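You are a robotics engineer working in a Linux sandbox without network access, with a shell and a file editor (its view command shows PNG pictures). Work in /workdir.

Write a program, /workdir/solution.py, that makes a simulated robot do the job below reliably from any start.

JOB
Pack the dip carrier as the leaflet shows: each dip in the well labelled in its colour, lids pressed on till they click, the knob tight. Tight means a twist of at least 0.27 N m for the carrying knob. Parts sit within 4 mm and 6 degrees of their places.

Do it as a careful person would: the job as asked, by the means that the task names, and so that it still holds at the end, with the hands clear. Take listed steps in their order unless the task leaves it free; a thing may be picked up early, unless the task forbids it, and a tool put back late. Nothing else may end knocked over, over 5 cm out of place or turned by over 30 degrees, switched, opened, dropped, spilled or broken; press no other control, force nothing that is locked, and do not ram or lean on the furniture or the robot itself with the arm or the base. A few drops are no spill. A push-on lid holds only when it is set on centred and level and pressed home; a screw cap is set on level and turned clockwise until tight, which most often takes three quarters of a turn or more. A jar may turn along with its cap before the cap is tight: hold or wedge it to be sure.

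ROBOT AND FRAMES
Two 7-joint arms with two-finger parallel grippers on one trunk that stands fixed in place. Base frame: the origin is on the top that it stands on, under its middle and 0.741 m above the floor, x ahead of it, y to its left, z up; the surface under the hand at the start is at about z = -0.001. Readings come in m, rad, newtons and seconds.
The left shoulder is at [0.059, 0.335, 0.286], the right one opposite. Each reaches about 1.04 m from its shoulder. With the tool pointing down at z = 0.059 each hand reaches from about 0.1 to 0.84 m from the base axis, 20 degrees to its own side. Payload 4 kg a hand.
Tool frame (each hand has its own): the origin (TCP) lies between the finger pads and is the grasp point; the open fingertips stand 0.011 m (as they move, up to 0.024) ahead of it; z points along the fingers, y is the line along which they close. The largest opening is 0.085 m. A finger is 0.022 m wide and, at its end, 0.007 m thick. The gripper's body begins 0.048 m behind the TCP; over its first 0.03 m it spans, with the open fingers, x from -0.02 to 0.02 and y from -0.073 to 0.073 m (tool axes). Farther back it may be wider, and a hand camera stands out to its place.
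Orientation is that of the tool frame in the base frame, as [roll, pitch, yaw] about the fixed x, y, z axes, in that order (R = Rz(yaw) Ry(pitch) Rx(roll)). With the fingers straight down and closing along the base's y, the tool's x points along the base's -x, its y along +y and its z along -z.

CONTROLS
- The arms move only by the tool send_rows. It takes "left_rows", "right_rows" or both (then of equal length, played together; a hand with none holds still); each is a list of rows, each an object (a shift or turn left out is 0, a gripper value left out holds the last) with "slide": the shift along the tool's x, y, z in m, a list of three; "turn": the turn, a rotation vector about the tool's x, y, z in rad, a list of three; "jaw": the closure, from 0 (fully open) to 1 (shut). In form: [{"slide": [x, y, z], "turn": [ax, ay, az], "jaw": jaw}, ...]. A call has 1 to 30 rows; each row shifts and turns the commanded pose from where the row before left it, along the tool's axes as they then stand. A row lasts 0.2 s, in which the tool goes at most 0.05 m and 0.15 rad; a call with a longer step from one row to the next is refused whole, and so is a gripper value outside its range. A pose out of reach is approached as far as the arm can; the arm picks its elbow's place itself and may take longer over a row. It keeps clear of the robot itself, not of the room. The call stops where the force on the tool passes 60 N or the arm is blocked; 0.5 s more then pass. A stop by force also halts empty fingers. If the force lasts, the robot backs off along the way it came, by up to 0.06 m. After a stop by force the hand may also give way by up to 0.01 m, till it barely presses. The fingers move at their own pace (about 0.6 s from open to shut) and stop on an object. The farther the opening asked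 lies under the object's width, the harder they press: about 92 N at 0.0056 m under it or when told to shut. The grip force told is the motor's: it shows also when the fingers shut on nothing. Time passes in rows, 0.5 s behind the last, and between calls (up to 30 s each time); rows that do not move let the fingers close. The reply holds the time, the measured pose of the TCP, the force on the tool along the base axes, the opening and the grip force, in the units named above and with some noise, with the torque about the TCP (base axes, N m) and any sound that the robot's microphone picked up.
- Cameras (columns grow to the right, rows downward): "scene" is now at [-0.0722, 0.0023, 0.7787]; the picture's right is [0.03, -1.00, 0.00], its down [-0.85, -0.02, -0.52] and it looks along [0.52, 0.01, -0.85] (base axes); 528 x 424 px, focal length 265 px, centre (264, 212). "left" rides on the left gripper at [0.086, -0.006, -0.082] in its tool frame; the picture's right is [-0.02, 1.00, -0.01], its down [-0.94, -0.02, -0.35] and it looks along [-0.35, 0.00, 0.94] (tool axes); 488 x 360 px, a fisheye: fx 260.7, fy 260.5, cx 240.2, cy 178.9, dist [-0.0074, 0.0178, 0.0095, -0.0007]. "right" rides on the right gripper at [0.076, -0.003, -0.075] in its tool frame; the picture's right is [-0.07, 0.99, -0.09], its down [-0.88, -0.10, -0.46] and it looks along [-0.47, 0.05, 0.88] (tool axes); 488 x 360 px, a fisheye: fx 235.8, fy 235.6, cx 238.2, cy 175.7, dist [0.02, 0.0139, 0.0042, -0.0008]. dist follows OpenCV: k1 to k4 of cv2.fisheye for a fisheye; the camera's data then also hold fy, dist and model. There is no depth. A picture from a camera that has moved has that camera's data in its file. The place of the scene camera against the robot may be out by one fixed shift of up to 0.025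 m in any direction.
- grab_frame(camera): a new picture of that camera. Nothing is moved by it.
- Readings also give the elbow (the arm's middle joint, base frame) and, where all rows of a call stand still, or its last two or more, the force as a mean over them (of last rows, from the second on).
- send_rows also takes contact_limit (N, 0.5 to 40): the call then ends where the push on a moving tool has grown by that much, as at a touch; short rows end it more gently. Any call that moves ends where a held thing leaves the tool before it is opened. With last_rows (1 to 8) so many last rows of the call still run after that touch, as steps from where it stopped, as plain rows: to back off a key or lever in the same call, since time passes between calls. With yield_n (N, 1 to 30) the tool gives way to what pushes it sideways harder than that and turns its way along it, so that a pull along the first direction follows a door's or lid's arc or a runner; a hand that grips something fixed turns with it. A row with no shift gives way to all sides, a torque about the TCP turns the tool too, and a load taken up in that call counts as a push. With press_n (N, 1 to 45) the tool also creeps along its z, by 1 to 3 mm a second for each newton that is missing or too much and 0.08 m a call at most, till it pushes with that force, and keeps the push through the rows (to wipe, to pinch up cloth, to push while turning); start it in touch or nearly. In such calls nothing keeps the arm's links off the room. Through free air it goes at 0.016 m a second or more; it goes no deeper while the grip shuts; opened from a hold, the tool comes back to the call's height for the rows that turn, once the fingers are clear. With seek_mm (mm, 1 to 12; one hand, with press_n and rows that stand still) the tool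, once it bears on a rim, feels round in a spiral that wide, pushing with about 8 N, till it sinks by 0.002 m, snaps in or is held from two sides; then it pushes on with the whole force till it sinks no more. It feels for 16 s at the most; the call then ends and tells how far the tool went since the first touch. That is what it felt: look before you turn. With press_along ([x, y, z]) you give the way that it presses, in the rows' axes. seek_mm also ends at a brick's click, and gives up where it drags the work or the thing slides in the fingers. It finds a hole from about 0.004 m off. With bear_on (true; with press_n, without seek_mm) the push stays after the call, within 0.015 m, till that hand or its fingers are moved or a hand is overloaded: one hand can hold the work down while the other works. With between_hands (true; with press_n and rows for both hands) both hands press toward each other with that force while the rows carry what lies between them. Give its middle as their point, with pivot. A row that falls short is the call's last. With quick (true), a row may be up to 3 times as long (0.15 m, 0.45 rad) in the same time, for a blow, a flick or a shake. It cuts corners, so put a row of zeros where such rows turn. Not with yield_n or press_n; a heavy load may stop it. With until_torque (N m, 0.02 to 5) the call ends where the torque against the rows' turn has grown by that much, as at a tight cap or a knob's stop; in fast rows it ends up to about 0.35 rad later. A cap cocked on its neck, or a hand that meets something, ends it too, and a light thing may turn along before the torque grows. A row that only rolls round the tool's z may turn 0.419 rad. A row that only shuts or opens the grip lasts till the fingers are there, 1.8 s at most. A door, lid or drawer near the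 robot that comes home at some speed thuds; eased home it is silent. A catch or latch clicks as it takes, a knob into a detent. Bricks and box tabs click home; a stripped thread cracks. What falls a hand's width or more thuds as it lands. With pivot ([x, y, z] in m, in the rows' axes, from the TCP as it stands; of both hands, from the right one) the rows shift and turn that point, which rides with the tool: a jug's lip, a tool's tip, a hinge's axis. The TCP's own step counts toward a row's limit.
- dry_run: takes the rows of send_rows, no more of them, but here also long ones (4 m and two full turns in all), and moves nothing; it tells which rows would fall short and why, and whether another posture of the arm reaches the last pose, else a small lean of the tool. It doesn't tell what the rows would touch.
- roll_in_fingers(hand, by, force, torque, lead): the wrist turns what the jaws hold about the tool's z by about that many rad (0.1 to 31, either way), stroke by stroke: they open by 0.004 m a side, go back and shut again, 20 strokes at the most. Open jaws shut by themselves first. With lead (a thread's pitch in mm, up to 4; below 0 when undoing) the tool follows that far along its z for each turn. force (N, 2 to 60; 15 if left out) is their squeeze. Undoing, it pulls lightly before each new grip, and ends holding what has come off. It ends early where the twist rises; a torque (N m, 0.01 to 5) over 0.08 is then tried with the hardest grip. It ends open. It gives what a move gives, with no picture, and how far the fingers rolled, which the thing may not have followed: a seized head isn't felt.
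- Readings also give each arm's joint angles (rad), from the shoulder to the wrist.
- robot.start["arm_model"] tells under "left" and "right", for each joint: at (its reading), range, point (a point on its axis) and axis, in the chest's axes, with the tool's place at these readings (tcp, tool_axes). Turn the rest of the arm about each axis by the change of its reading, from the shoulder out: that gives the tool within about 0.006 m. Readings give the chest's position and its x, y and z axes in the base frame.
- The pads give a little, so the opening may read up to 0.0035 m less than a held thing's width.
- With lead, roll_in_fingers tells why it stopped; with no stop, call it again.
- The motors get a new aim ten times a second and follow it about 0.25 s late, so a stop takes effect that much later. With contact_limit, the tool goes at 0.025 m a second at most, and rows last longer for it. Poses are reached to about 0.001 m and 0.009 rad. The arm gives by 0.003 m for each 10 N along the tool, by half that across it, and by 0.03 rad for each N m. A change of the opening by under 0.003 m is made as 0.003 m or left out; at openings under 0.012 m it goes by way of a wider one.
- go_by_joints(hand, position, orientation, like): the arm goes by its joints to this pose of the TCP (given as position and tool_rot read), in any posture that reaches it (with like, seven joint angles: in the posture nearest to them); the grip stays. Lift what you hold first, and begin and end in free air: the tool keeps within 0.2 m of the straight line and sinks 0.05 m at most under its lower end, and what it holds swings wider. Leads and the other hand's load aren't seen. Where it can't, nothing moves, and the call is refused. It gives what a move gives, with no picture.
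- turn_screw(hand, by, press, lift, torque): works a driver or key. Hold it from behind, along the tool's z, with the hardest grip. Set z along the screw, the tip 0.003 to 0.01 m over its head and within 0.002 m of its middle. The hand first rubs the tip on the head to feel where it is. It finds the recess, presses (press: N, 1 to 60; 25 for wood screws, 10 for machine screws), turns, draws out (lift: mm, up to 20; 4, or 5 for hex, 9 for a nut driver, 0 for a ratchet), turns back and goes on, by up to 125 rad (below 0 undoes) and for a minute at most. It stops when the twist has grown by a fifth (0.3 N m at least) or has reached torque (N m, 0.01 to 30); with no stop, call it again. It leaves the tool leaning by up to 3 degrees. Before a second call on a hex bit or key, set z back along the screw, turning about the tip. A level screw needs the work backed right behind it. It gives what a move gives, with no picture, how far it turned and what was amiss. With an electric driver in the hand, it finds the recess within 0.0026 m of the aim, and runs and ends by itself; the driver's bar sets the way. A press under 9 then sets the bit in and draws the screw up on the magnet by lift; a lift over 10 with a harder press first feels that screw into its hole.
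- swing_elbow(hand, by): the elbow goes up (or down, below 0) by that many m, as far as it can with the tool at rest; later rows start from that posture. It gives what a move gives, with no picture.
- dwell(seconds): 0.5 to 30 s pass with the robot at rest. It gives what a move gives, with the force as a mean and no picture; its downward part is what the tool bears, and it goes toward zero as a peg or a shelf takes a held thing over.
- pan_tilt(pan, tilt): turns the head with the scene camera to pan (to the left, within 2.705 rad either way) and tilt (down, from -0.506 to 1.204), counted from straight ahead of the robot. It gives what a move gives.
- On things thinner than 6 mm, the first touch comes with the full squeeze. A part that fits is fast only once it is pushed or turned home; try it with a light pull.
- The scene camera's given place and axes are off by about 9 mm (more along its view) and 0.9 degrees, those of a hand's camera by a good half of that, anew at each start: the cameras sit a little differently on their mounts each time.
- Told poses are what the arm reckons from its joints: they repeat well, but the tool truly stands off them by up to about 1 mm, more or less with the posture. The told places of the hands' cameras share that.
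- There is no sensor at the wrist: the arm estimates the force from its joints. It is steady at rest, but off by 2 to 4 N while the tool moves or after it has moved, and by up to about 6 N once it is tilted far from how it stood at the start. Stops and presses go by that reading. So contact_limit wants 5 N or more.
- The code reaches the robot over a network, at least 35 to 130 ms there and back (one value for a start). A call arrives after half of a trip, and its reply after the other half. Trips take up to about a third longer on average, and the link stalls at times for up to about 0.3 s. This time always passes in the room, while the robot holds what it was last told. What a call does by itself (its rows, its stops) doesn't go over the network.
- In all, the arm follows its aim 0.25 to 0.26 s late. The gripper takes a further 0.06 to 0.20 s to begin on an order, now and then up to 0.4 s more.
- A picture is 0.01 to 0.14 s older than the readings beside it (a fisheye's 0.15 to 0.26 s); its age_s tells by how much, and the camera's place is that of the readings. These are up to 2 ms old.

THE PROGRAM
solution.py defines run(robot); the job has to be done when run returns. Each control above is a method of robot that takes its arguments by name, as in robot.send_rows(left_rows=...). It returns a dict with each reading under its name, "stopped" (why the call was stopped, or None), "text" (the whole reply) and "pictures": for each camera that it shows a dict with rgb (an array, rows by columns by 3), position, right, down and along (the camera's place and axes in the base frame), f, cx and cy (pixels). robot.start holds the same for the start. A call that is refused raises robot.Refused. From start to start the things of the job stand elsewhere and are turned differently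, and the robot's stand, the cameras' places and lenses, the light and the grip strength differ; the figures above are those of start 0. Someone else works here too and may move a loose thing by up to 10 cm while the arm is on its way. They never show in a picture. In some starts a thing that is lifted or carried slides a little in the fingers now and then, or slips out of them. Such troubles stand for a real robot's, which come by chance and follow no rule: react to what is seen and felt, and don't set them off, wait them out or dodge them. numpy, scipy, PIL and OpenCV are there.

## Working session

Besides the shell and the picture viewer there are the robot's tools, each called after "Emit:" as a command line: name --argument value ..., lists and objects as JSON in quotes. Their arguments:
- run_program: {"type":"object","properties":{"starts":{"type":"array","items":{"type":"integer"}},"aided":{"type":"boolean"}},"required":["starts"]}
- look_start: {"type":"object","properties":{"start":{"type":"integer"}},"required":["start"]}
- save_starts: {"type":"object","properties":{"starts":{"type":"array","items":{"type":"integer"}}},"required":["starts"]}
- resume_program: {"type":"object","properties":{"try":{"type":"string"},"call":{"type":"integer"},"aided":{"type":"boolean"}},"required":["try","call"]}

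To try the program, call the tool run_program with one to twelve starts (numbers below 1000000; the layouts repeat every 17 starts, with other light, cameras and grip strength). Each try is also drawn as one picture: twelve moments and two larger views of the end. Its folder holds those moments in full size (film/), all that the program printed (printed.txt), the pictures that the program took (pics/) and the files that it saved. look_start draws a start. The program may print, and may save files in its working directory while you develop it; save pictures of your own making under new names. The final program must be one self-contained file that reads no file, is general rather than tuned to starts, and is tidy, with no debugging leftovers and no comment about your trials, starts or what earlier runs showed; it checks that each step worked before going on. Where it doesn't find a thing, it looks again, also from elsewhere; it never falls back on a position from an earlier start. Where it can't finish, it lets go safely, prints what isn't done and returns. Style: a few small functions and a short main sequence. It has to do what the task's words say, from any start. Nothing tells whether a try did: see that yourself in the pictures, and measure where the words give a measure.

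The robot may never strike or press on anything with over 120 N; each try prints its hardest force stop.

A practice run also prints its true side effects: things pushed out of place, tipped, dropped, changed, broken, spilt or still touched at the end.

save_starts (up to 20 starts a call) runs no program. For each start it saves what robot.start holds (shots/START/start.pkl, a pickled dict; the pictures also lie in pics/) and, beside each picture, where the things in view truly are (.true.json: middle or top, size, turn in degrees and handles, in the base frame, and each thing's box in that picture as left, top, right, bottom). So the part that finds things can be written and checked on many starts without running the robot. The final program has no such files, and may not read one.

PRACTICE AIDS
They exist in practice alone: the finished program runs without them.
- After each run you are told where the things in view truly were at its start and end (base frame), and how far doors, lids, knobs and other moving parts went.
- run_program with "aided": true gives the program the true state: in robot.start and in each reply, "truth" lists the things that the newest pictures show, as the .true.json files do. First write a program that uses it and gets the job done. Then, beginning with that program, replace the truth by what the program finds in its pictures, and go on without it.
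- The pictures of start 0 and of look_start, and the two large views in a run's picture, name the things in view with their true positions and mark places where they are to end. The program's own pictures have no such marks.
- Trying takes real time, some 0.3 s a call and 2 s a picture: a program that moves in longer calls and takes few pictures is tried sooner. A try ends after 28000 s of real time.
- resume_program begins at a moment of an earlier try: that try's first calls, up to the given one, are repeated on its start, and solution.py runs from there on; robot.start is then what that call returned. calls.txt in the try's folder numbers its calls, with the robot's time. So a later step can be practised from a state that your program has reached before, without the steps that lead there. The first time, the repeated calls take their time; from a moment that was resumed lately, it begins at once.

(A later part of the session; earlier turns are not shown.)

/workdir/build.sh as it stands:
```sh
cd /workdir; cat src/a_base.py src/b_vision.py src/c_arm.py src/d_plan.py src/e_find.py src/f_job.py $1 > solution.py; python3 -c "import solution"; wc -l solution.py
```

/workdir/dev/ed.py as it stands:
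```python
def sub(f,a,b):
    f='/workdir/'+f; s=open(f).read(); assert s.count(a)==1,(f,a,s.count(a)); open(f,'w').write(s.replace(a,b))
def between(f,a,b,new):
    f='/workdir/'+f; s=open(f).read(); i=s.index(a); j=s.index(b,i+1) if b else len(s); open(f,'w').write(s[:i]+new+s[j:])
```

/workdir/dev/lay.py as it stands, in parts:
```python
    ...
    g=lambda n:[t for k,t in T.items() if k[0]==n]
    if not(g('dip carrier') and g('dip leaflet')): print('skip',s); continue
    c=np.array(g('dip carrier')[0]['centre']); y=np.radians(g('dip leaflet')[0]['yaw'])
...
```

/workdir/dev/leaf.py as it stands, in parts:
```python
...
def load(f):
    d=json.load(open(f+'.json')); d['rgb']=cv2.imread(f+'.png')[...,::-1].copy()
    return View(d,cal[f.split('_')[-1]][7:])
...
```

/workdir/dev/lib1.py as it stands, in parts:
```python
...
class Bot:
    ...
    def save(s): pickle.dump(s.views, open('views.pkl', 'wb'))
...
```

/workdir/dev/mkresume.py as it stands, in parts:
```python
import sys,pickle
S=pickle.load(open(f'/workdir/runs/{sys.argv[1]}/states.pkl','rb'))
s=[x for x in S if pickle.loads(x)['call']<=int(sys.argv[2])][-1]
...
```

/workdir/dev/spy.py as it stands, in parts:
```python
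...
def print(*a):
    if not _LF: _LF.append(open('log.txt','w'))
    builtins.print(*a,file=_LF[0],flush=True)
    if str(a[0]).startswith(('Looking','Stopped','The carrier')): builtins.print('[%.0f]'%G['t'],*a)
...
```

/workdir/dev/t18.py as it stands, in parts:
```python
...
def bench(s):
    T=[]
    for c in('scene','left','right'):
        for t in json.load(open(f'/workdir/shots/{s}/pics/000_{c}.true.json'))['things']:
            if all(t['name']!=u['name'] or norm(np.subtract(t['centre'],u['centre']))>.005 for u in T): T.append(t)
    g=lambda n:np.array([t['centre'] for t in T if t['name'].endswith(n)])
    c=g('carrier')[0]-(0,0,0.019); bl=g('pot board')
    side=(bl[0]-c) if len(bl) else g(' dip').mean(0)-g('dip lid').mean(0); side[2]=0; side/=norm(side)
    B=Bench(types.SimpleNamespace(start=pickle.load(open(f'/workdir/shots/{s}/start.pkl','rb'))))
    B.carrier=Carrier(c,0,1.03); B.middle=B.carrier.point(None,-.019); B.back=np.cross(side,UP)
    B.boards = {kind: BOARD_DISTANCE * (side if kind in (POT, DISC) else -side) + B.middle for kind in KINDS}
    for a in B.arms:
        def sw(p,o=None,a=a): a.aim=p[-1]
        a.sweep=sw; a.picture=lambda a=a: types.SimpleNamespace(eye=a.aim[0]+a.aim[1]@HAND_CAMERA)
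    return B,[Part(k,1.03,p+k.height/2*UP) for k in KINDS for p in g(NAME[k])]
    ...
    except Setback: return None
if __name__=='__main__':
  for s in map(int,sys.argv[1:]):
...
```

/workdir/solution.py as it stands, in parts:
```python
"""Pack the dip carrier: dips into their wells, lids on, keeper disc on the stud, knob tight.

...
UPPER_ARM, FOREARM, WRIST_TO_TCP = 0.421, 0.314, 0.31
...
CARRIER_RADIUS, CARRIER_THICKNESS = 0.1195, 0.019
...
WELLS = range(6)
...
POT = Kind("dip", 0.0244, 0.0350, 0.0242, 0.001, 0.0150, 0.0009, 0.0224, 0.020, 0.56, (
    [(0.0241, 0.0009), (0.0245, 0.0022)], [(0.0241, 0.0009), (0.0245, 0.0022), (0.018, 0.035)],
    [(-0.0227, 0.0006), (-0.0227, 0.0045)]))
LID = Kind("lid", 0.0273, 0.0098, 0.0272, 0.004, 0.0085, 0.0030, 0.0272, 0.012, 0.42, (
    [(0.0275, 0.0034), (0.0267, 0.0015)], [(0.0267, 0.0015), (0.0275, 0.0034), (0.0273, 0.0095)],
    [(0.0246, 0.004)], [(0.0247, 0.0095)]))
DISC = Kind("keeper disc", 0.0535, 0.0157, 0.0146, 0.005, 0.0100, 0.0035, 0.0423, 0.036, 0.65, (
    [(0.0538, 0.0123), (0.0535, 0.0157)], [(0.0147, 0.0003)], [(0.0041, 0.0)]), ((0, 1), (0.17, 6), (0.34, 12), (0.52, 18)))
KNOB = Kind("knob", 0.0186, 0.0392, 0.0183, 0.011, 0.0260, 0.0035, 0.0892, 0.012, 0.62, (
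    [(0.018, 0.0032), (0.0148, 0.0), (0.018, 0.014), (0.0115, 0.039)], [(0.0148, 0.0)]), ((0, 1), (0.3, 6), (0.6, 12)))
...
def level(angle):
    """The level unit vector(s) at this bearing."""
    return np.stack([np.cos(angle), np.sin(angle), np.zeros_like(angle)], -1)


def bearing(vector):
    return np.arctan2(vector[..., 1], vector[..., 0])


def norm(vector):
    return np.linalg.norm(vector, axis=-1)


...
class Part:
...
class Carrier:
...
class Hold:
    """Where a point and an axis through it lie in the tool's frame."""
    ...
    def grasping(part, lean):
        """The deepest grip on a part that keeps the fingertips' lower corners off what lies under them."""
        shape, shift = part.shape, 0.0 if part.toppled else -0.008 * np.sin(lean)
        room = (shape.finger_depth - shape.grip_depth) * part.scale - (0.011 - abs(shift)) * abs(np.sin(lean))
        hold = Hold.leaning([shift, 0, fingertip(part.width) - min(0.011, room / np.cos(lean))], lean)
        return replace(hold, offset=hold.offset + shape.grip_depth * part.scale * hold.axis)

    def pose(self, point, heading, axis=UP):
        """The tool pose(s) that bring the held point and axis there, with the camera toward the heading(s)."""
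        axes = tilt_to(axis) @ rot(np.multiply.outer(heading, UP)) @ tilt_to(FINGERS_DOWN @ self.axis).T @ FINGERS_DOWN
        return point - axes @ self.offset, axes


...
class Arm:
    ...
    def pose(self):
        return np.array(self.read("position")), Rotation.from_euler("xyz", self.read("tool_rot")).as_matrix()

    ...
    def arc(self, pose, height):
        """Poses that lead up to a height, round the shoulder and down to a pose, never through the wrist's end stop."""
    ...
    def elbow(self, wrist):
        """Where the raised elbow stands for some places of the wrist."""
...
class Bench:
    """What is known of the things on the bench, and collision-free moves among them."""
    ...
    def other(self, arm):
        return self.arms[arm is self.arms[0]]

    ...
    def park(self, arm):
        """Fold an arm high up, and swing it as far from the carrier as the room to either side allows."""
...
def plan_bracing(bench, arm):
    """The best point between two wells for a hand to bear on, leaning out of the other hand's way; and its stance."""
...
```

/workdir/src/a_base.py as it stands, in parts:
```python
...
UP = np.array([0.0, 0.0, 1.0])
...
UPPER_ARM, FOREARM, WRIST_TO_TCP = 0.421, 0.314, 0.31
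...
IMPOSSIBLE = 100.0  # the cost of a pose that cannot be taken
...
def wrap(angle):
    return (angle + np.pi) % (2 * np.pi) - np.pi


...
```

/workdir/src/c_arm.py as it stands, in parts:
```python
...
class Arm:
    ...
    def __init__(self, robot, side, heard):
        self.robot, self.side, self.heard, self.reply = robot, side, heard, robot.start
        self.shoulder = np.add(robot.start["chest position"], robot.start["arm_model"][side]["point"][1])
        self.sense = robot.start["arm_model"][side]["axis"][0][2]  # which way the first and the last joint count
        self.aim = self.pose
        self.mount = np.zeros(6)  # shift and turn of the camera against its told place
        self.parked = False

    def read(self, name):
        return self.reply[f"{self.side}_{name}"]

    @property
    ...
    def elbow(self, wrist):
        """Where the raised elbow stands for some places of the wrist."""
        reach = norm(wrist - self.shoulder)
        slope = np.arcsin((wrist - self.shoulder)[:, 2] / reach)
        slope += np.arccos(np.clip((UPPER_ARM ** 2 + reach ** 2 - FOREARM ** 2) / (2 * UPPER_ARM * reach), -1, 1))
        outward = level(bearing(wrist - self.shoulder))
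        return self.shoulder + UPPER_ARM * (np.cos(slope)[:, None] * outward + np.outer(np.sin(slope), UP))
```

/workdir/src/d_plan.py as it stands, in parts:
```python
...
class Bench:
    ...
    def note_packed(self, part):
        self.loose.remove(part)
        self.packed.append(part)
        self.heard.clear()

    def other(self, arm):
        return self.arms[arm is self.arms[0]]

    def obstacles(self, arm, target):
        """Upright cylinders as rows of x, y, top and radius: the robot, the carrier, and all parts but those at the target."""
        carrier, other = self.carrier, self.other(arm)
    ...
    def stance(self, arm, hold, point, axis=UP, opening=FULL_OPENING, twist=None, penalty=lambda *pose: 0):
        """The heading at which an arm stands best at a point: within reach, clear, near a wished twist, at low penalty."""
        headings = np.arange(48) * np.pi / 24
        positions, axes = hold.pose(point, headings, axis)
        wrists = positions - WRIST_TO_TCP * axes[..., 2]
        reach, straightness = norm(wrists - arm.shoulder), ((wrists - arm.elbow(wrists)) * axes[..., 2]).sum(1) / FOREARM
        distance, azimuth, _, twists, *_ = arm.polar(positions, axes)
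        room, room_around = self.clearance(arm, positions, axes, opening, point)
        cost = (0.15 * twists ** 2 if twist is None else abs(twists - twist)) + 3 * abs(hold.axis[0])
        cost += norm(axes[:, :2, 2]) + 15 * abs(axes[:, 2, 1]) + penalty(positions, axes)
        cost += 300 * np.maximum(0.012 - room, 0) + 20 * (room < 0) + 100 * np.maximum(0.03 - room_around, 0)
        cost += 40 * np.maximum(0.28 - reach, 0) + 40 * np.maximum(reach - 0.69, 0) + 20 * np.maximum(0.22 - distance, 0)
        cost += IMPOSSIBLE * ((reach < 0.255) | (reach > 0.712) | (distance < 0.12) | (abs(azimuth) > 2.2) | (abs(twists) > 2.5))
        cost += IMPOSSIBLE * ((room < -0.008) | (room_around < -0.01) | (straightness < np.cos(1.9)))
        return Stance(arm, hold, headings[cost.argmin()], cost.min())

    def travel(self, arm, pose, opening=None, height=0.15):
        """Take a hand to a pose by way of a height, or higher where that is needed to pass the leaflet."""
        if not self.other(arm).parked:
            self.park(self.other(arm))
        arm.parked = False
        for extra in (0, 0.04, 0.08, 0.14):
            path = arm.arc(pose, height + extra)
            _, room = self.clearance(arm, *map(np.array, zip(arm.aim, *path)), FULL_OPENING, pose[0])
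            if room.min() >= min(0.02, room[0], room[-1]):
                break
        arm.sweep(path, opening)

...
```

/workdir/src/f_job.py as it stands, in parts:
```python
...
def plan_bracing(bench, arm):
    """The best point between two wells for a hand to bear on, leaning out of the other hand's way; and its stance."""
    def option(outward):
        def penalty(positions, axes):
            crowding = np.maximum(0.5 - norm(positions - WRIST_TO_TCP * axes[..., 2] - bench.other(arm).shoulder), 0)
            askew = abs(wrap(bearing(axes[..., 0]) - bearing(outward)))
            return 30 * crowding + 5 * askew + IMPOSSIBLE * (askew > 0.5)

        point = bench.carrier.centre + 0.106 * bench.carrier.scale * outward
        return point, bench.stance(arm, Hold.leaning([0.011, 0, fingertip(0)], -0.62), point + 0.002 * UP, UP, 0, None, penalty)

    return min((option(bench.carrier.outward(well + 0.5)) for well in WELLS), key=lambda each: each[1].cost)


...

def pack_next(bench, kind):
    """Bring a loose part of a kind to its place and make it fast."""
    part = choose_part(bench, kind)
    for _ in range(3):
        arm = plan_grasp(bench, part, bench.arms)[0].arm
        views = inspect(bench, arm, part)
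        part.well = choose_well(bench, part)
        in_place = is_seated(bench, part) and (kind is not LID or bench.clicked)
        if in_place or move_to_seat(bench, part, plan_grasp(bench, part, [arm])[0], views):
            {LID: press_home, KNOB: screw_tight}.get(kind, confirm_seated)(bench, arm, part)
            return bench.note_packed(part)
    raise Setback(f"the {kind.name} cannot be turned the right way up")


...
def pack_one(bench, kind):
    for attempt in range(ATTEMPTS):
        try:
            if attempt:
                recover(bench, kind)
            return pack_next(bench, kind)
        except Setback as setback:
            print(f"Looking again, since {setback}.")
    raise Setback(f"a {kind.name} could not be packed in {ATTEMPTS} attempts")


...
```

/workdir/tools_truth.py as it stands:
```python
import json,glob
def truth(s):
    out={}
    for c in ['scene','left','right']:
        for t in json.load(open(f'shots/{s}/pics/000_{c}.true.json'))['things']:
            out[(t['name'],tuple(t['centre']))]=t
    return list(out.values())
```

```bash
cd /workdir && cat > dev/two.py <<'EOF'
import sys, pickle, json, types
sys.path.insert(0,'/workdir')
from solution import *
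from tools_truth import truth
def mk(s, centre=None, yaw=None, scale=1.04, back=None):
    st=pickle.load(open(f'/workdir/shots/{s}/start.pkl','rb'))
    b=Bench(types.SimpleNamespace(start=st))
    T={t['name']:t for t in truth(s)}
    c=T['dip carrier']
    cen=np.array(c['centre'] if centre is None else centre,float); cen[2]=c['centre'][2]-0.0186*scale
    b.carrier=Carrier(cen, np.radians((c['yaw'] if yaw is None else yaw)+30), scale)
    mid=np.array(c['centre'],float); mid[2]=cen[2]-CARRIER_THICKNESS*scale
    b.middle=mid
    L=T.get('dip leaflet'); 
    b.back=level(np.radians(L['yaw']+90))
    b.packed=[Part(k,scale,b.carrier.point(w,k.seat),well=w) for k in (POT,LID) for w in WELLS]+[Part(DISC,scale,b.carrier.point(None,DISC.seat))]
    knob=Part(KNOB,scale,b.carrier.point(None,KNOB.seat)); b.loose=[knob]
    return b,knob
def chain(arm,pos,axes,n=12):
    w=pos-WRIST_TO_TCP*axes[:,2]; e=arm.elbow(w[None])[0]
    P=[arm.shoulder,e,w,pos-0.07*axes[:,2]]
    return np.concatenate([np.linspace(a,b,n) for a,b in zip(P,P[1:])])
def gap(a,b):
    d=norm(a[:,None]-b[None]); i,j=np.unravel_index(d.argmin(),d.shape); return round(d.min(),3),int(i),int(j)
def parkpose(b,arm):
    keep=arm.sweep; arm.sweep=lambda poses,opening=None: setattr(arm,'aim',poses[-1]); b.park(arm); arm.sweep=keep
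def report(b,knob,verbose=False):
    for a in b.arms: parkpose(b,a)
    stances=[b.stance(arm,Hold.grasping(knob,0),knob.top,twist=2.25) for arm in b.arms]
    costs=[(round(s.cost,1),round(plan_bracing(b,b.other(s.arm))[1].cost,1)) for s in stances]
    stance=min(stances,key=lambda e:e.cost+plan_bracing(b,b.other(e.arm))[1].cost)
    arm,helper=stance.arm,b.other(stance.arm)
    point,bs=plan_bracing(b,helper)
    H=chain(helper,*bs.pose(point))
    way=stance.pose(knob.top)[1][:,2]
    path=arm.arc(stance.pose(knob.top-0.045*way),0.12)
    g=[gap(chain(arm,*p),H) for p in path]
    if verbose:
        print(H[[0,11,23,35]].round(3))
        for p,x in zip(path,g): print(p[0].round(3),x)
    return arm.side,costs,round(np.degrees(bearing(point-b.carrier.centre))),min(g),gap(chain(arm,*stance.pose(knob.top)),H)
if __name__=='__main__':
    print(report(*mk(2001),True))
    for s in range(51):
        try:
            b,k=mk(s); print(s,b.carrier.centre.round(2),report(b,k))
        except Exception as e: print(s,repr(e))
EOF
python3 dev/two.py
```

```text
Traceback (most recent call last):
  File "/workdir/dev/two.py", line 43, in <module>
    print(report(*mk(2001),True))
                  ~~^^^^^^
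  File "/workdir/dev/two.py", line 15, in mk
    b.back=level(np.radians(L['yaw']+90))
                            ~^^^^^^^
TypeError: 'NoneType' object is not subscriptable
```

```bash
cd /workdir && python3 - <<'EOF'
from tools_truth import truth
for s in [2001]+list(range(0,17)):
    T={t['name']:t for t in truth(s)}
    print(s,{k:(v['centre'],v['yaw']) for k,v in T.items() if k in('dip carrier','dip leaflet','dip pot board','dip lid board')})
EOF
```

```text
2001 {'dip carrier': ([0.394, 0.228, 0.038], -4.0), 'dip lid board': ([0.408, -0.053, 0.004], -95.0)}
0 {'dip carrier': ([0.399, 0.028, 0.037], -76.0), 'dip pot board': ([0.377, 0.326, 0.004], -90.0)}
1 {'dip carrier': ([0.413, 0.116, 0.029], -109.0), 'dip leaflet': ([0.663, 0.066, 0.126], -95.0)}
2 {'dip carrier': ([0.262, 0.026, 0.038], -81.0), 'dip leaflet': ([0.533, 0.03, 0.13], -88.0)}
3 {'dip carrier': ([0.347, 0.028, 0.029], -86.0), 'dip lid board': ([0.386, -0.269, -0.005], -83.0)}
4 {'dip carrier': ([0.384, 0.032, 0.031], 103.0), 'dip leaflet': ([0.628, 0.056, 0.124], -84.0)}
5 {'dip carrier': ([0.415, 0.02, 0.033], -89.0), 'dip leaflet': ([0.673, -0.013, 0.125], -95.0)}
6 {'dip carrier': ([0.402, -0.029, 0.029], 102.0), 'dip lid board': ([0.427, -0.333, -0.003], -82.0)}
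7 {'dip carrier': ([0.419, 0.105, 0.031], -88.0), 'dip lid board': ([0.434, -0.193, -0.001], -89.0)}
8 {'dip carrier': ([0.413, 0.044, 0.036], -70.0), 'dip pot board': ([0.409, 0.316, 0.004], -85.0)}
9 {'dip carrier': ([0.398, -0.091, 0.039], -54.0), 'dip leaflet': ([0.599, 0.11, 0.131], -41.0)}
10 {'dip carrier': ([0.393, -0.01, 0.031], -92.0), 'dip pot board': ([0.42, 0.265, -0.004], -99.0)}
11 {'dip carrier': ([0.423, 0.129, 0.032], -83.0), 'dip pot board': ([0.396, 0.403, -0.004], -83.0)}
12 {'dip carrier': ([0.394, 0.228, 0.038], -4.0), 'dip lid board': ([0.408, -0.053, 0.004], -95.0)}
13 {'dip carrier': ([0.418, -0.108, 0.034], -48.0), 'dip lid board': ([0.601, -0.319, -0.002], -43.0)}
14 {'dip carrier': ([0.386, 0.044, 0.032], -76.0), 'dip lid board': ([0.413, -0.212, 0.0], -87.0)}
15 {'dip carrier': ([0.396, -0.021, 0.037], -84.0), 'dip lid board': ([0.413, -0.285, 0.002], -87.0)}
16 {'dip carrier': ([0.328, -0.062, 0.035], 5.0), 'dip leaflet': ([0.59, -0.078, 0.132], -97.0)}
```

```bash
cd /workdir && sed -i "s/L=T.get('dip leaflet'); /L=T.get('dip leaflet') or T.get('dip lid board') or T.get('dip pot board')/" dev/two.py && python3 dev/two.py | sed 's/np.float64//g'
```

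```text
[[0.058 0.335 0.286]
 [0.372 0.428 0.551]
 [0.548 0.48  0.297]
 [0.479 0.359 0.102]]
[ 0.309 -0.327  0.391] ((0.669), 0, 0)
[ 0.324 -0.316  0.382] ((0.669), 0, 0)
[ 0.339 -0.305  0.373] ((0.669), 0, 0)
[ 0.353 -0.292  0.364] ((0.669), 0, 0)
[ 0.367 -0.278  0.355] ((0.669), 0, 0)
[ 0.379 -0.262  0.346] ((0.664), 35, 5)
[ 0.391 -0.246  0.337] ((0.652), 35, 5)
[ 0.403 -0.229  0.328] ((0.638), 34, 6)
[ 0.413 -0.21   0.319] ((0.624), 33, 6)
[ 0.423 -0.191  0.31 ] ((0.608), 32, 7)
[ 0.431 -0.171  0.301] ((0.591), 31, 7)
[ 0.438 -0.15   0.292] ((0.573), 30, 8)
[ 0.445 -0.128  0.283] ((0.549), 35, 35)
[ 0.45  -0.106  0.274] ((0.525), 35, 35)
[ 0.454 -0.082  0.265] ((0.5), 35, 35)
[ 0.457 -0.058  0.256] ((0.474), 35, 35)
[ 0.458 -0.034  0.247] ((0.449), 35, 35)
[ 0.458 -0.009  0.238] ((0.422), 35, 35)
[0.457 0.017 0.229] ((0.396), 35, 35)
[0.454 0.043 0.221] ((0.369), 35, 35)
[0.45  0.069 0.212] ((0.343), 35, 35)
[0.444 0.095 0.203] ((0.316), 35, 35)
[0.437 0.122 0.194] ((0.29), 35, 35)
[0.429 0.148 0.185] ((0.265), 35, 35)
[0.419 0.175 0.176] ((0.241), 35, 35)
[0.407 0.202 0.167] ((0.219), 35, 35)
[0.394 0.228 0.158] ((0.2), 35, 34)
('right', [((0.0), (6.8)), ((0.0), (5.8))], 56, ((0.2), 35, 34), ((0.176), 35, 35))
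0 [0.4  0.03 0.02] ('left', [((0.1), (5.7)), ((0.1), (6.4))], -76, ((0.2), 35, 34), ((0.176), 35, 35))
1 [0.41 0.12 0.01] ('right', [((0.0), (6.5)), ((0.0), (5.8))], 71, ((0.2), 35, 34), ((0.176), 35, 35))
2 [0.26 0.03 0.02] ('left', [((0.0), (6.3)), ((0.0), (11.4))], -81, ((0.2), 35, 34), ((0.176), 35, 35))
3 [0.35 0.03 0.01] ('left', [((0.0), (6.0)), ((0.0), (6.1))], -86, ((0.2), 35, 34), ((0.176), 35, 35))
4 [0.38 0.03 0.01] ('left', [((0.1), (5.8)), ((0.0), (6.4))], -77, ((0.2), 35, 34), ((0.176), 35, 35))
5 [0.42 0.02 0.01] ('right', [((0.0), (5.9)), ((0.0), (5.8))], 91, ((0.2), 35, 34), ((0.176), 35, 35))
6 [ 0.4  -0.03  0.01] ('left', [((0.0), (5.9)), ((0.0), (6.3))], -78, ((0.2), 35, 34), ((0.176), 35, 35))
7 [0.42 0.1  0.01] ('right', [((0.0), (6.1)), ((0.0), (5.8))], 92, ((0.2), 35, 34), ((0.176), 35, 35))
8 [0.41 0.04 0.02] ('left', [((0.0), (5.8)), ((0.1), (6.8))], -70, ((0.2), 35, 34), ((0.176), 35, 35))
9 [ 0.4  -0.09  0.02] ('left', [((0.0), (5.6)), ((0.0), (8.3))], -54, ((0.2), 35, 34), ((0.176), 35, 35))
10 [ 0.39 -0.01  0.01] ('left', [((0.0), (5.9)), ((0.0), (5.9))], -92, ((0.2), 35, 34), ((0.176), 35, 35))
11 [0.42 0.13 0.01] ('right', [((0.0), (5.9)), ((0.0), (5.7))], 97, ((0.2), 35, 34), ((0.176), 35, 35))
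12 [0.39 0.23 0.02] ('right', [((0.0), (6.8)), ((0.0), (5.8))], 56, ((0.2), 35, 34), ((0.176), 35, 35))
13 [ 0.42 -0.11  0.01] ('left', [((0.0), (5.7)), ((0.1), (8.6))], -48, ((0.2), 35, 34), ((0.176), 35, 35))
14 [0.39 0.04 0.01] ('left', [((0.0), (5.8)), ((0.0), (6.5))], -76, ((0.2), 35, 34), ((0.176), 35, 35))
15 [ 0.4  -0.02  0.02] ('left', [((0.0), (5.8)), ((0.0), (6.0))], -84, ((0.2), 35, 34), ((0.176), 35, 35))
16 [ 0.33 -0.06  0.02] ('right', [((0.0), (7.8)), ((0.0), (5.9))], 65, ((0.2), 35, 34), ((0.176), 35, 35))
17 [0.4  0.03 0.02] ('left', [((0.1), (5.7)), ((0.1), (6.4))], -76, ((0.2), 35, 34), ((0.176), 35, 35))
18 [0.41 0.12 0.01] ('right', [((0.0), (6.5)), ((0.0), (5.8))], 71, ((0.2), 35, 34), ((0.176), 35, 35))
19 [0.26 0.03 0.02] ('left', [((0.1), (6.3)), ((0.0), (11.4))], -81, ((0.2), 35, 34), ((0.176), 35, 35))
20 [0.35 0.03 0.01] ('left', [((0.0), (6.0)), ((0.0), (6.1))], -86, ((0.2), 35, 34), ((0.176), 35, 35))
21 [0.38 0.03 0.01] ('left', [((0.1), (5.8)), ((0.0), (6.4))], -77, ((0.2), 35, 34), ((0.176), 35, 35))
22 [0.42 0.02 0.01] ('right', [((0.0), (5.9)), ((0.0), (5.8))], 91, ((0.2), 35, 34), ((0.176), 35, 35))
23 [ 0.4  -0.03  0.01] ('left', [((0.0), (5.9)), ((0.0), (6.3))], -78, ((0.2), 35, 34), ((0.176), 35, 35))
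24 [0.42 0.1  0.01] ('right', [((0.0), (6.1)), ((0.0), (5.8))], 92, ((0.2), 35, 34), ((0.176), 35, 35))
25 [0.41 0.04 0.02] ('left', [((0.0), (5.8)), ((0.1), (6.7))], -70, ((0.2), 35, 34), ((0.176), 35, 35))
26 [ 0.4  -0.09  0.02] ('left', [((0.0), (5.6)), ((0.0), (8.3))], -54, ((0.2), 35, 34), ((0.176), 35, 35))
27 [ 0.39 -0.01  0.01] ('left', [((0.0), (5.9)), ((0.0), (5.9))], -92, ((0.2), 35, 34), ((0.176), 35, 35))
28 [0.42 0.13 0.01] ('right', [((0.0), (5.9)), ((0.0), (5.7))], 97, ((0.2), 35, 34), ((0.176), 35, 35))
29 [0.39 0.23 0.02] ('right', [((0.0), (6.8)), ((0.0), (5.8))], 56, ((0.2), 35, 34), ((0.176), 35, 35))
30 [ 0.42 -0.11  0.01] ('left', [((0.0), (5.7)), ((0.1), (8.6))], -48, ((0.2), 35, 34), ((0.176), 35, 35))
31 [0.39 0.04 0.01] ('left', [((0.0), (5.8)), ((0.0), (6.5))], -76, ((0.2), 35, 34), ((0.176), 35, 35))
32 [ 0.4  -0.02  0.02] ('left', [((0.0), (5.8)), ((0.0), (6.0))], -84, ((0.2), 35, 34), ((0.176), 35, 35))
33 [ 0.33 -0.06  0.02] ('right', [((0.0), (7.9)), ((0.0), (5.9))], 65, ((0.2), 35, 34), ((0.176), 35, 35))
34 [0.4  0.03 0.02] ('left', [((0.1), (5.7)), ((0.1), (6.4))], -76, ((0.2), 35, 34), ((0.176), 35, 35))
35 [0.41 0.12 0.01] ('right', [((0.0), (6.5)), ((0.0), (5.8))], 71, ((0.2), 35, 34), ((0.176), 35, 35))
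36 [0.26 0.03 0.02] ('left', [((0.0), (6.3)), ((0.0), (11.4))], -81, ((0.2), 35, 34), ((0.176), 35, 35))
37 [0.35 0.03 0.01] ('left', [((0.0), (6.0)), ((0.0), (6.1))], -86, ((0.2), 35, 34), ((0.176), 35, 35))
38 [0.38 0.03 0.01] ('left', [((0.1), (5.8)), ((0.0), (6.4))], -77, ((0.2), 35, 34), ((0.176), 35, 35))
39 [0.42 0.02 0.01] ('right', [((0.0), (5.9)), ((0.0), (5.8))], 91, ((0.2), 35, 34), ((0.176), 35, 35))
40 [ 0.4  -0.03  0.01] ('left', [((0.0), (5.9)), ((0.0), (6.3))], -78, ((0.2), 35, 34), ((0.176), 35, 35))
41 [0.42 0.1  0.01] ('right', [((0.0), (6.1)), ((0.0), (5.8))], 92, ((0.2), 35, 34), ((0.176), 35, 35))
42 [0.41 0.04 0.02] ('left', [((0.0), (5.8)), ((0.1), (6.8))], -70, ((0.2), 35, 34), ((0.176), 35, 35))
43 [ 0.4  -0.09  0.02] ('left', [((0.0), (5.6)), ((0.0), (8.3))], -54, ((0.2), 35, 34), ((0.176), 35, 35))
44 [ 0.39 -0.01  0.01] ('left', [((0.0), (5.9)), ((0.0), (5.9))], -92, ((0.2), 35, 34), ((0.176), 35, 35))
45 [0.42 0.13 0.01] ('right', [((0.0), (5.9)), ((0.0), (5.7))], 97, ((0.2), 35, 34), ((0.176), 35, 35))
46 [0.39 0.23 0.02] ('right', [((0.0), (6.1)), ((0.0), (5.7))], -64, ((0.01), 33, 20), ((0.032), 18, 10))
47 [ 0.42 -0.11  0.01] ('left', [((0.0), (5.7)), ((0.1), (8.6))], -48, ((0.2), 35, 34), ((0.176), 35, 35))
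48 [0.39 0.04 0.01] ('left', [((0.0), (5.8)), ((0.0), (6.4))], -76, ((0.2), 35, 34), ((0.176), 35, 35))
49 [ 0.4  -0.02  0.02] ('left', [((0.0), (5.8)), ((0.0), (6.0))], -84, ((0.2), 35, 34), ((0.176), 35, 35))
50 [ 0.33 -0.06  0.02] ('right', [((0.0), (7.8)), ((0.0), (5.9))], 65, ((0.2), 35, 34), ((0.176), 35, 35))
```

```bash
cd /workdir && python3 - <<'EOF'
exec(open('/workdir/dev/ed.py').read())
sub('src/c_arm.py','''        self.parked = False

    def read''','''        self.parked = False
        self.goals = []    # the poses that it has been sent to in this attempt
        self.shunned = []  # those with which earlier attempts at the same part ended

    def read''')
sub('src/c_arm.py','''        return self.shoulder + UPPER_ARM * (np.cos(slope)[:, None] * outward + np.outer(np.sin(slope), UP))
''','''        return self.shoulder + UPPER_ARM * (np.cos(slope)[:, None] * outward + np.outer(np.sin(slope), UP))

    def links(self, wrist):
        """Points along the upper arm and the forearm for some places of the wrist."""
        elbow = self.elbow(wrist)
        return np.concatenate([np.linspace(end, elbow, 8, axis=1) for end in (self.shoulder, wrist)], 1)
''')
sub('src/d_plan.py','''        self.heard.clear()

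    def other''','''        self.heard.clear()

    def end_attempt(self, failed):
        for arm in self.arms:
            arm.shunned, arm.goals = arm.shunned + arm.goals[-1:] if failed else [], []

    def other''')
sub('src/d_plan.py','''        cost += IMPOSSIBLE * ((reach < 0.255)''','''        cost += sum(1.5 * (norm(positions - place) < 0.1) * (norm((axes - turn)[..., 0]) < 0.3) for place, turn in arm.shunned)
        cost += IMPOSSIBLE * ((reach < 0.255)''')
sub('src/d_plan.py','''        arm.parked = False
        for extra''','''        arm.parked = False
        arm.goals.append(pose)
        for extra''')
sub('src/f_job.py','''out of the other hand's way; and its stance."""
    def option(outward):
        def penalty(positions, axes):
            crowding = np.maximum(0.5 - norm(positions - WRIST_TO_TCP * axes[..., 2] - bench.other(arm).shoulder), 0)
            askew = abs(wrap(bearing(axes[..., 0]) - bearing(outward)))
            return 30 * crowding + 5 * askew + IMPOSSIBLE * (askew > 0.5)
''','''out of the other arm's way; and its stance."""
    other_links = bench.other(arm).links(bench.carrier.point(None, KNOB.seat)[None] + WRIST_TO_TCP * UP)

    def option(outward):
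        def penalty(positions, axes):
            apart = norm(arm.links(positions - WRIST_TO_TCP * axes[..., 2])[:, :, None] - other_links).min((1, 2))
            askew = abs(wrap(bearing(axes[..., 0]) - bearing(outward)))
            return 60 * np.maximum(0.28 - apart, 0) + 5 * askew + IMPOSSIBLE * ((apart < 0.13) | (askew > 0.5))
''')
sub('src/f_job.py','''            return pack_next(bench, kind)
        except Setback as setback:
''','''            pack_next(bench, kind)
            return bench.end_attempt(failed=False)
        except Setback as setback:
            bench.end_attempt(failed=True)
''')
EOF
sh build.sh && cat > dev/two2.py <<'EOF'
import sys; sys.path.insert(0,'/workdir/dev')
from two import *
def full(b,knob):
    for a in b.arms: parkpose(b,a)
    for a in b.arms: parkpose(b,a)
    stances=[b.stance(arm,Hold.grasping(knob,0),knob.top,twist=2.25) for arm in b.arms]
    stance=min(stances,key=lambda e:e.cost+plan_bracing(b,b.other(e.arm))[1].cost)
    arm,helper=stance.arm,b.other(stance.arm)
    point,bs=plan_bracing(b,helper)
    cost=stance.cost+bs.cost
    if cost>=100: return cost,0,0,0,arm.side,0
    A=chain(arm,*arm.aim)
    g1=min(gap(chain(helper,*p),A)[0] for p in helper.arc(bs.pose(point+0.06*UP),0.17))
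    helper.aim=bs.pose(point); H=chain(helper,*helper.aim)
    g2=min(gap(chain(arm,*p),H)[0] for p in arm.arc(stance.pose(knob.top+0.045*UP),0.12))
    arm.aim=stance.pose(knob.top+0.06*UP); arm.parked=False
    path=[]; arm.sweep=lambda poses,opening=None: path.extend(poses); b.park(arm)
    g3=min(gap(chain(arm,*p),H)[0] for p in path)
    return round(cost,1),g1,g2,g3,arm.side,round(np.degrees(bearing(point-b.carrier.centre)))
rng=np.random.default_rng(0)
for move in (0.01,0.1):
  for s in range(17):
    b,k=mk(s); c=b.carrier.centre; R=[]
    for i in range(14):
        d=move*np.sqrt(rng.random())*level(rng.uniform(0,7))
        if d@b.back>0.04: d=-d
        r=full(*mk(s,c+d,np.degrees(b.carrier.yaw)-30+rng.uniform(-30,30)*(1 if move>0.05 else 0.15),rng.uniform(0.95,1.08))); R.append(r)
        if r[0]>15 or min(r[1:4])<0.17: print('   ',s,(c+d).round(2),r)
    print(move,s,'cost',max(r[0] for r in R),'gaps',[min(r[i] for r in R) for i in (1,2,3)],sorted({(r[4][0],int(round(r[5],-1))) for r in R}))
EOF
python3 dev/two2.py | sed 's/np.float64//g'
```

```text
1447 solution.py
0.01 0 cost 6.0 gaps [(0.529), (0.189), (0.215)] [('l', -80), ('l', -70)]
0.01 1 cost 6.7 gaps [(0.481), (0.189), (0.217)] [('l', -110), ('r', 70), ('r', 80)]
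0.01 2 cost 7.0 gaps [(0.51), (0.19), (0.216)] [('l', -80)]
0.01 3 cost 6.1 gaps [(0.506), (0.19), (0.218)] [('l', -90), ('l', -80), ('r', 90)]
0.01 4 cost 6.0 gaps [(0.509), (0.191), (0.218)] [('l', -80), ('l', -70)]
0.01 5 cost 6.0 gaps [(0.531), (0.19), (0.217)] [('l', -80), ('r', 90)]
0.01 6 cost 5.9 gaps [(0.532), (0.191), (0.219)] [('l', -80), ('l', -70)]
0.01 7 cost 6.0 gaps [(0.55), (0.189), (0.217)] [('r', 90), ('r', 100)]
0.01 8 cost 6.0 gaps [(0.511), (0.19), (0.217)] [('l', -70)]
0.01 9 cost 7.4 gaps [(0.555), (0.189), (0.215)] [('l', -110), ('l', -60), ('l', -50)]
0.01 10 cost 6.0 gaps [(0.522), (0.191), (0.219)] [('l', -90), ('r', 80), ('r', 90)]
0.01 11 cost 6.0 gaps [(0.551), (0.192), (0.219)] [('r', 90), ('r', 100)]
0.01 12 cost 7.1 gaps [(0.459), (0.189), (0.216)] [('l', -70), ('l', -60), ('r', 110), ('r', 120)]
0.01 13 cost 6.9 gaps [(0.58), (0.191), (0.218)] [('l', -110), ('l', -100)]
0.01 14 cost 6.1 gaps [(0.525), (0.191), (0.218)] [('l', -80), ('l', -70), ('r', 100)]
0.01 15 cost 6.0 gaps [(0.524), (0.189), (0.215)] [('l', -90), ('l', -80)]
0.01 16 cost 6.0 gaps [(0.52), (0.189), (0.216)] [('r', 60), ('r', 70)]
0.1 0 cost 6.0 gaps [(0.512), (0.19), (0.217)] [('l', -90), ('l', -80), ('l', -70), ('l', -60), ('r', 60), ('r', 70), ('r', 80)]
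0.1 1 cost 6.5 gaps [(0.484), (0.189), (0.218)] [('l', -80), ('l', -70), ('l', -60), ('l', -50), ('r', 70), ('r', 80), ('r', 90), ('r', 100), ('r', 110)]
0.1 2 cost 9.9 gaps [(0.426), (0.189), (0.216)] [('l', -60), ('l', -40), ('l', -30), ('r', 30), ('r', 60), ('r', 70), ('r', 80)]
0.1 3 cost 6.7 gaps [(0.46), (0.189), (0.217)] [('l', -90), ('l', -80), ('l', -70), ('l', -60), ('r', 80), ('r', 90)]
0.1 4 cost 6.6 gaps [(0.508), (0.19), (0.218)] [('l', -90), ('l', -80), ('l', -70), ('l', -60), ('r', 60), ('r', 70), ('r', 80), ('r', 90), ('r', 100)]
0.1 5 cost 6.2 gaps [(0.524), (0.189), (0.216)] [('l', -90), ('l', -80), ('l', -70), ('r', 60), ('r', 70), ('r', 80), ('r', 90)]
0.1 6 cost 6.1 gaps [(0.526), (0.189), (0.217)] [('l', -90), ('l', -80), ('l', -70), ('r', 60), ('r', 80), ('r', 90)]
0.1 7 cost 6.1 gaps [(0.483), (0.189), (0.217)] [('l', -80), ('l', -70), ('l', -60), ('l', -40), ('r', 80), ('r', 90)]
0.1 8 cost 6.2 gaps [(0.482), (0.189), (0.216)] [('l', -90), ('l', -80), ('l', -70), ('l', -60), ('r', 70), ('r', 80)]
0.1 9 cost 7.9 gaps [(0.473), (0.19), (0.216)] [('l', -110), ('l', -100), ('l', -90), ('l', -80), ('l', -70), ('l', -60), ('l', -50), ('r', 80)]
0.1 10 cost 6.1 gaps [(0.519), (0.189), (0.217)] [('l', -90), ('l', -80), ('l', -70), ('l', -60), ('r', 60), ('r', 70), ('r', 90), ('r', 100)]
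0.1 11 cost 6.1 gaps [(0.47), (0.189), (0.217)] [('l', -80), ('l', -70), ('l', -60), ('r', 90), ('r', 100)]
0.1 12 cost 7.5 gaps [(0.343), (0.19), (0.217)] [('l', -100), ('l', -90), ('l', -80), ('l', -70), ('l', -60), ('l', -50), ('r', 100)]
0.1 13 cost 7.5 gaps [(0.474), (0.188), (0.215)] [('l', -120), ('l', -110), ('l', -100), ('l', -90), ('l', -80), ('l', -70), ('l', -60), ('r', 70)]
0.1 14 cost 6.6 gaps [(0.524), (0.191), (0.218)] [('l', -90), ('l', -80), ('l', -70), ('l', -60), ('r', 70), ('r', 80), ('r', 90)]
0.1 15 cost 6.0 gaps [(0.523), (0.189), (0.215)] [('l', -90), ('l', -80), ('r', 60), ('r', 70), ('r', 80), ('r', 90)]
0.1 16 cost 6.8 gaps [(0.459), (0.189), (0.216)] [('l', -90), ('l', -70), ('r', 40), ('r', 50), ('r', 60), ('r', 70), ('r', 80)]
```

```bash
cd /workdir && python3 - <<'EOF'
exec(open('/workdir/dev/ed.py').read())
sub('src/d_plan.py','''            arm.shunned, arm.goals = arm.shunned + arm.goals[-1:] if failed else [], []
''','''            arm.shunned = arm.shunned + arm.goals[-1:] if failed else []
            arm.goals = []
''')
import glob
from PIL import Image, ImageDraw
F=sorted(glob.glob('runs/067_start2000/pics/*.png'),key=lambda f:int(f.split('/')[-1].split('_')[0]))[-20:]
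M=Image.new('RGB',(5*325,4*240))
for i,f in enumerate(F):
    im=Image.open(f).convert('RGB').resize((325,240)); ImageDraw.Draw(im).text((4,4),f.split('/')[-1],fill='yellow'); M.paste(im,(i%5*325,i//5*240))
M.save('/tmp/m2000.png')
EOF
```

```text
(no output)
```

View /tmp/m2000.png

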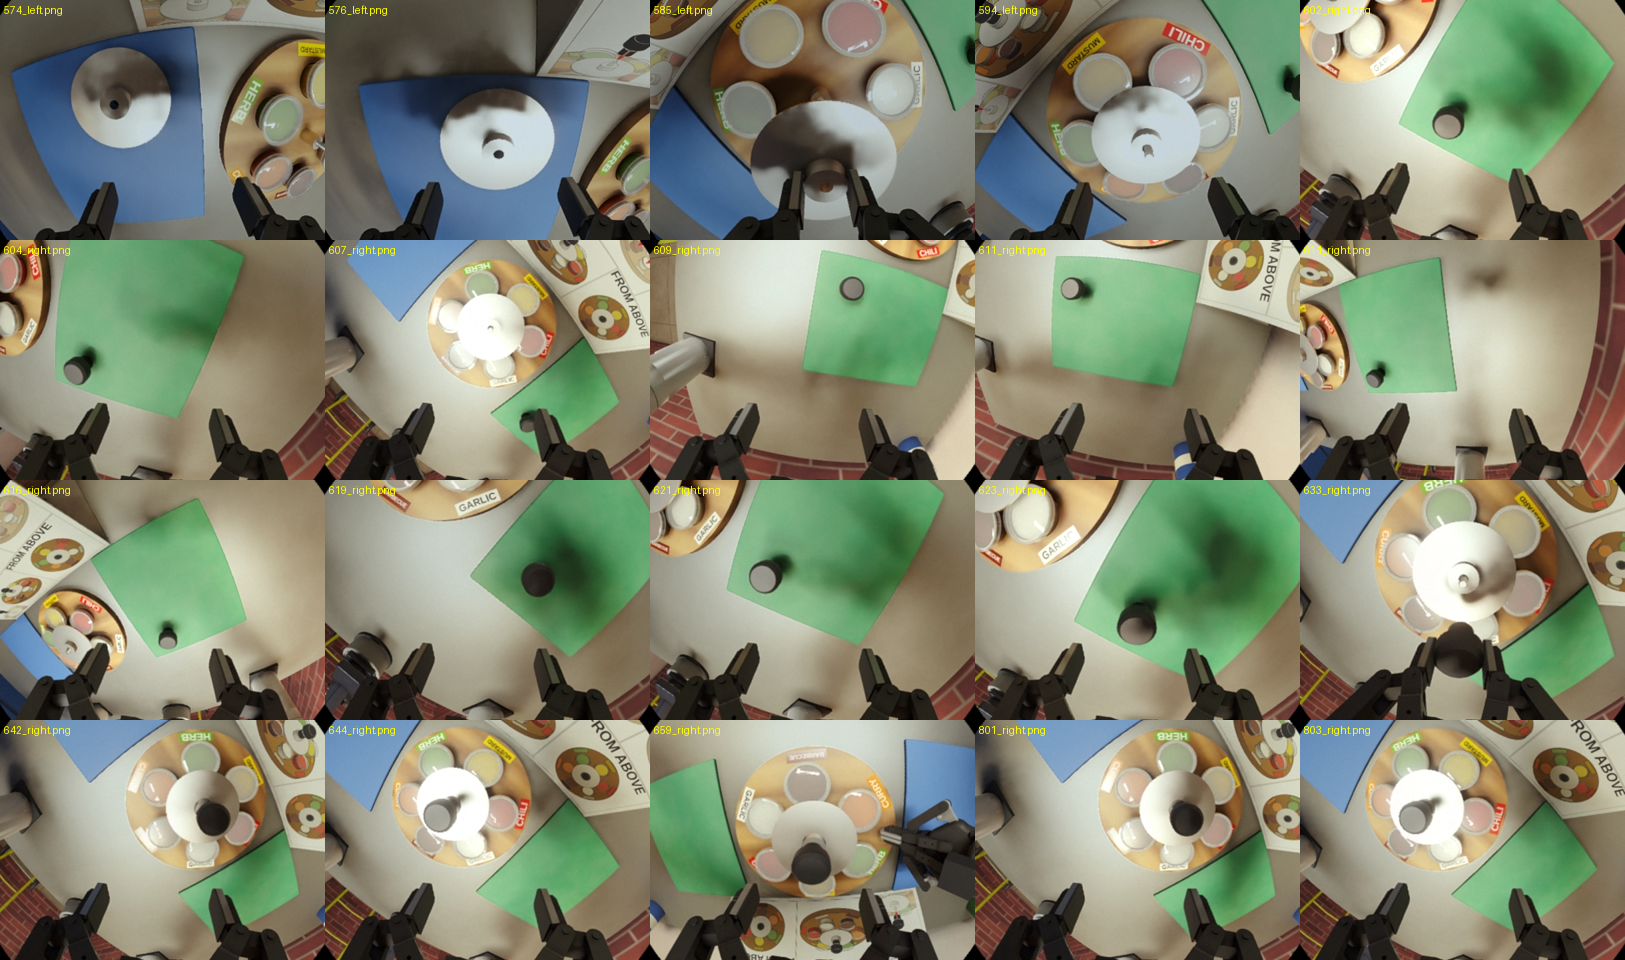

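```bash
cd /workdir && python3 - <<'EOF'
import glob
from PIL import Image, ImageDraw
F=sorted(glob.glob('runs/067_start2001/pics/*.png'),key=lambda f:int(f.split('/')[-1].split('_')[0]))[-15:]
M=Image.new('RGB',(5*325,3*240))
for i,f in enumerate(F):
    im=Image.open(f).convert('RGB').resize((325,240)); ImageDraw.Draw(im).text((4,4),f.split('/')[-1],fill='yellow'); M.paste(im,(i%5*325,i//5*240))
M.save('/tmp/m2001.png')
EOF
tail -32 runs/067_start2001/calls.txt | awk '{printf "%s:%s:%s  ", $1,$2,substr($4,1,4)} END {print ""}'; sed -n '520,640p' runs/067_start2001/calls.txt | awk '{printf "%s:%s:%s  ", $1,$2,substr($4,1,4)} END {print ""}'
```

```text
1040:2043.8:send  1041:2047.1:send  1042:2049.1:send  1043:2050.7:send  1044:2053.2:send  1045:2055.9:send  1046:2058.5:send  1047:2061.1:send  1048:2063.6:send  1049:2065.7:go_b  1050:2068.2:send  1051:2070.6:send  1052:2072.2:send  1053:2075.5:send  1054:2078.5:send  1055:2078.6:grab  1056:2081.8:go_b  1057:2084.3:send  1058:2084.4:grab  1059:2086.6:send  1060:2086.7:grab  1061:2090.1:send  1062:2092.6:go_b  1063:2094.1:send  1064:2094.2:grab  1065:2096.8:send  1066:2096.9:grab  1067:2103.6:send  1068:2103.6:grab  1069:2105.9:send  1070:2105.9:grab  1071:2108.0:send  
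520:757.5:send  521:759.7:send  522:759.8:grab  523:760.8:send  524:761.9:send  525:765.6:send  526:766.6:send  527:767.5:send  528:768.5:send  529:770.1:send  530:771.4:send  531:771.5:grab  532:775.0:send  533:775.1:grab  534:776.7:send  535:776.8:grab  536:778.8:send  537:778.9:grab  538:780.1:send  539:782.1:send  540:783.4:send  541:784.2:send  542:785.0:send  543:785.9:send  544:787.2:send  545:789.8:send  546:791.4:send  547:791.4:grab  548:792.4:send  549:793.6:send  550:795.6:send  551:796.7:send  552:797.7:send  553:798.7:send  554:800.2:send  555:803.6:send  556:806.2:send  557:809.0:go_b  558:811.2:send  559:813.9:send  560:817.2:send  561:819.5:send  562:819.6:grab  563:821.2:send  564:821.3:grab  565:824.9:send  566:827.5:send  567:829.6:send  568:832.1:send  569:834.7:send  570:837.3:send  571:839.8:send  572:842.4:send  573:844.2:go_b  574:846.8:send  575:848.9:send  576:852.5:send  577:854.7:send  578:857.3:send  579:859.0:send  580:860.9:send  581:863.5:send  582:865.5:send  583:867.0:send  584:869.7:send  585:872.3:send  586:874.9:send  587:877.4:send  588:880.1:send  589:882.1:go_b  590:884.7:send  591:887.1:send  592:888.6:send  593:891.4:send  594:894.4:send  595:894.4:grab  596:897.1:go_b  597:899.7:send  598:899.7:grab  599:901.9:send  600:902.0:grab  601:903.9:go_b  602:906.5:send  603:908.0:send  604:908.1:grab  605:910.1:go_b  606:912.7:send  607:912.8:grab  608:944.3:send  609:944.4:grab  610:946.2:send  611:946.3:grab  612:950.0:send  613:952.9:go_b  614:955.6:send  615:958.0:go_b  616:959.6:send  617:962.9:send  618:965.5:send  619:967.8:send  620:967.9:grab  621:969.5:send  622:969.5:grab  623:972.4:send  624:975.1:send  625:976.5:send  626:979.1:send  627:981.6:send  628:984.2:send  629:986.8:send  630:988.6:go_b  631:991.2:send  632:993.8:send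  633:995.9:send  634:999.5:send  635:1001.7:send  636:1004.3:send  637:1006.0:send  638:1007.8:send  639:1010.5:send  640:1012.7:send  
```

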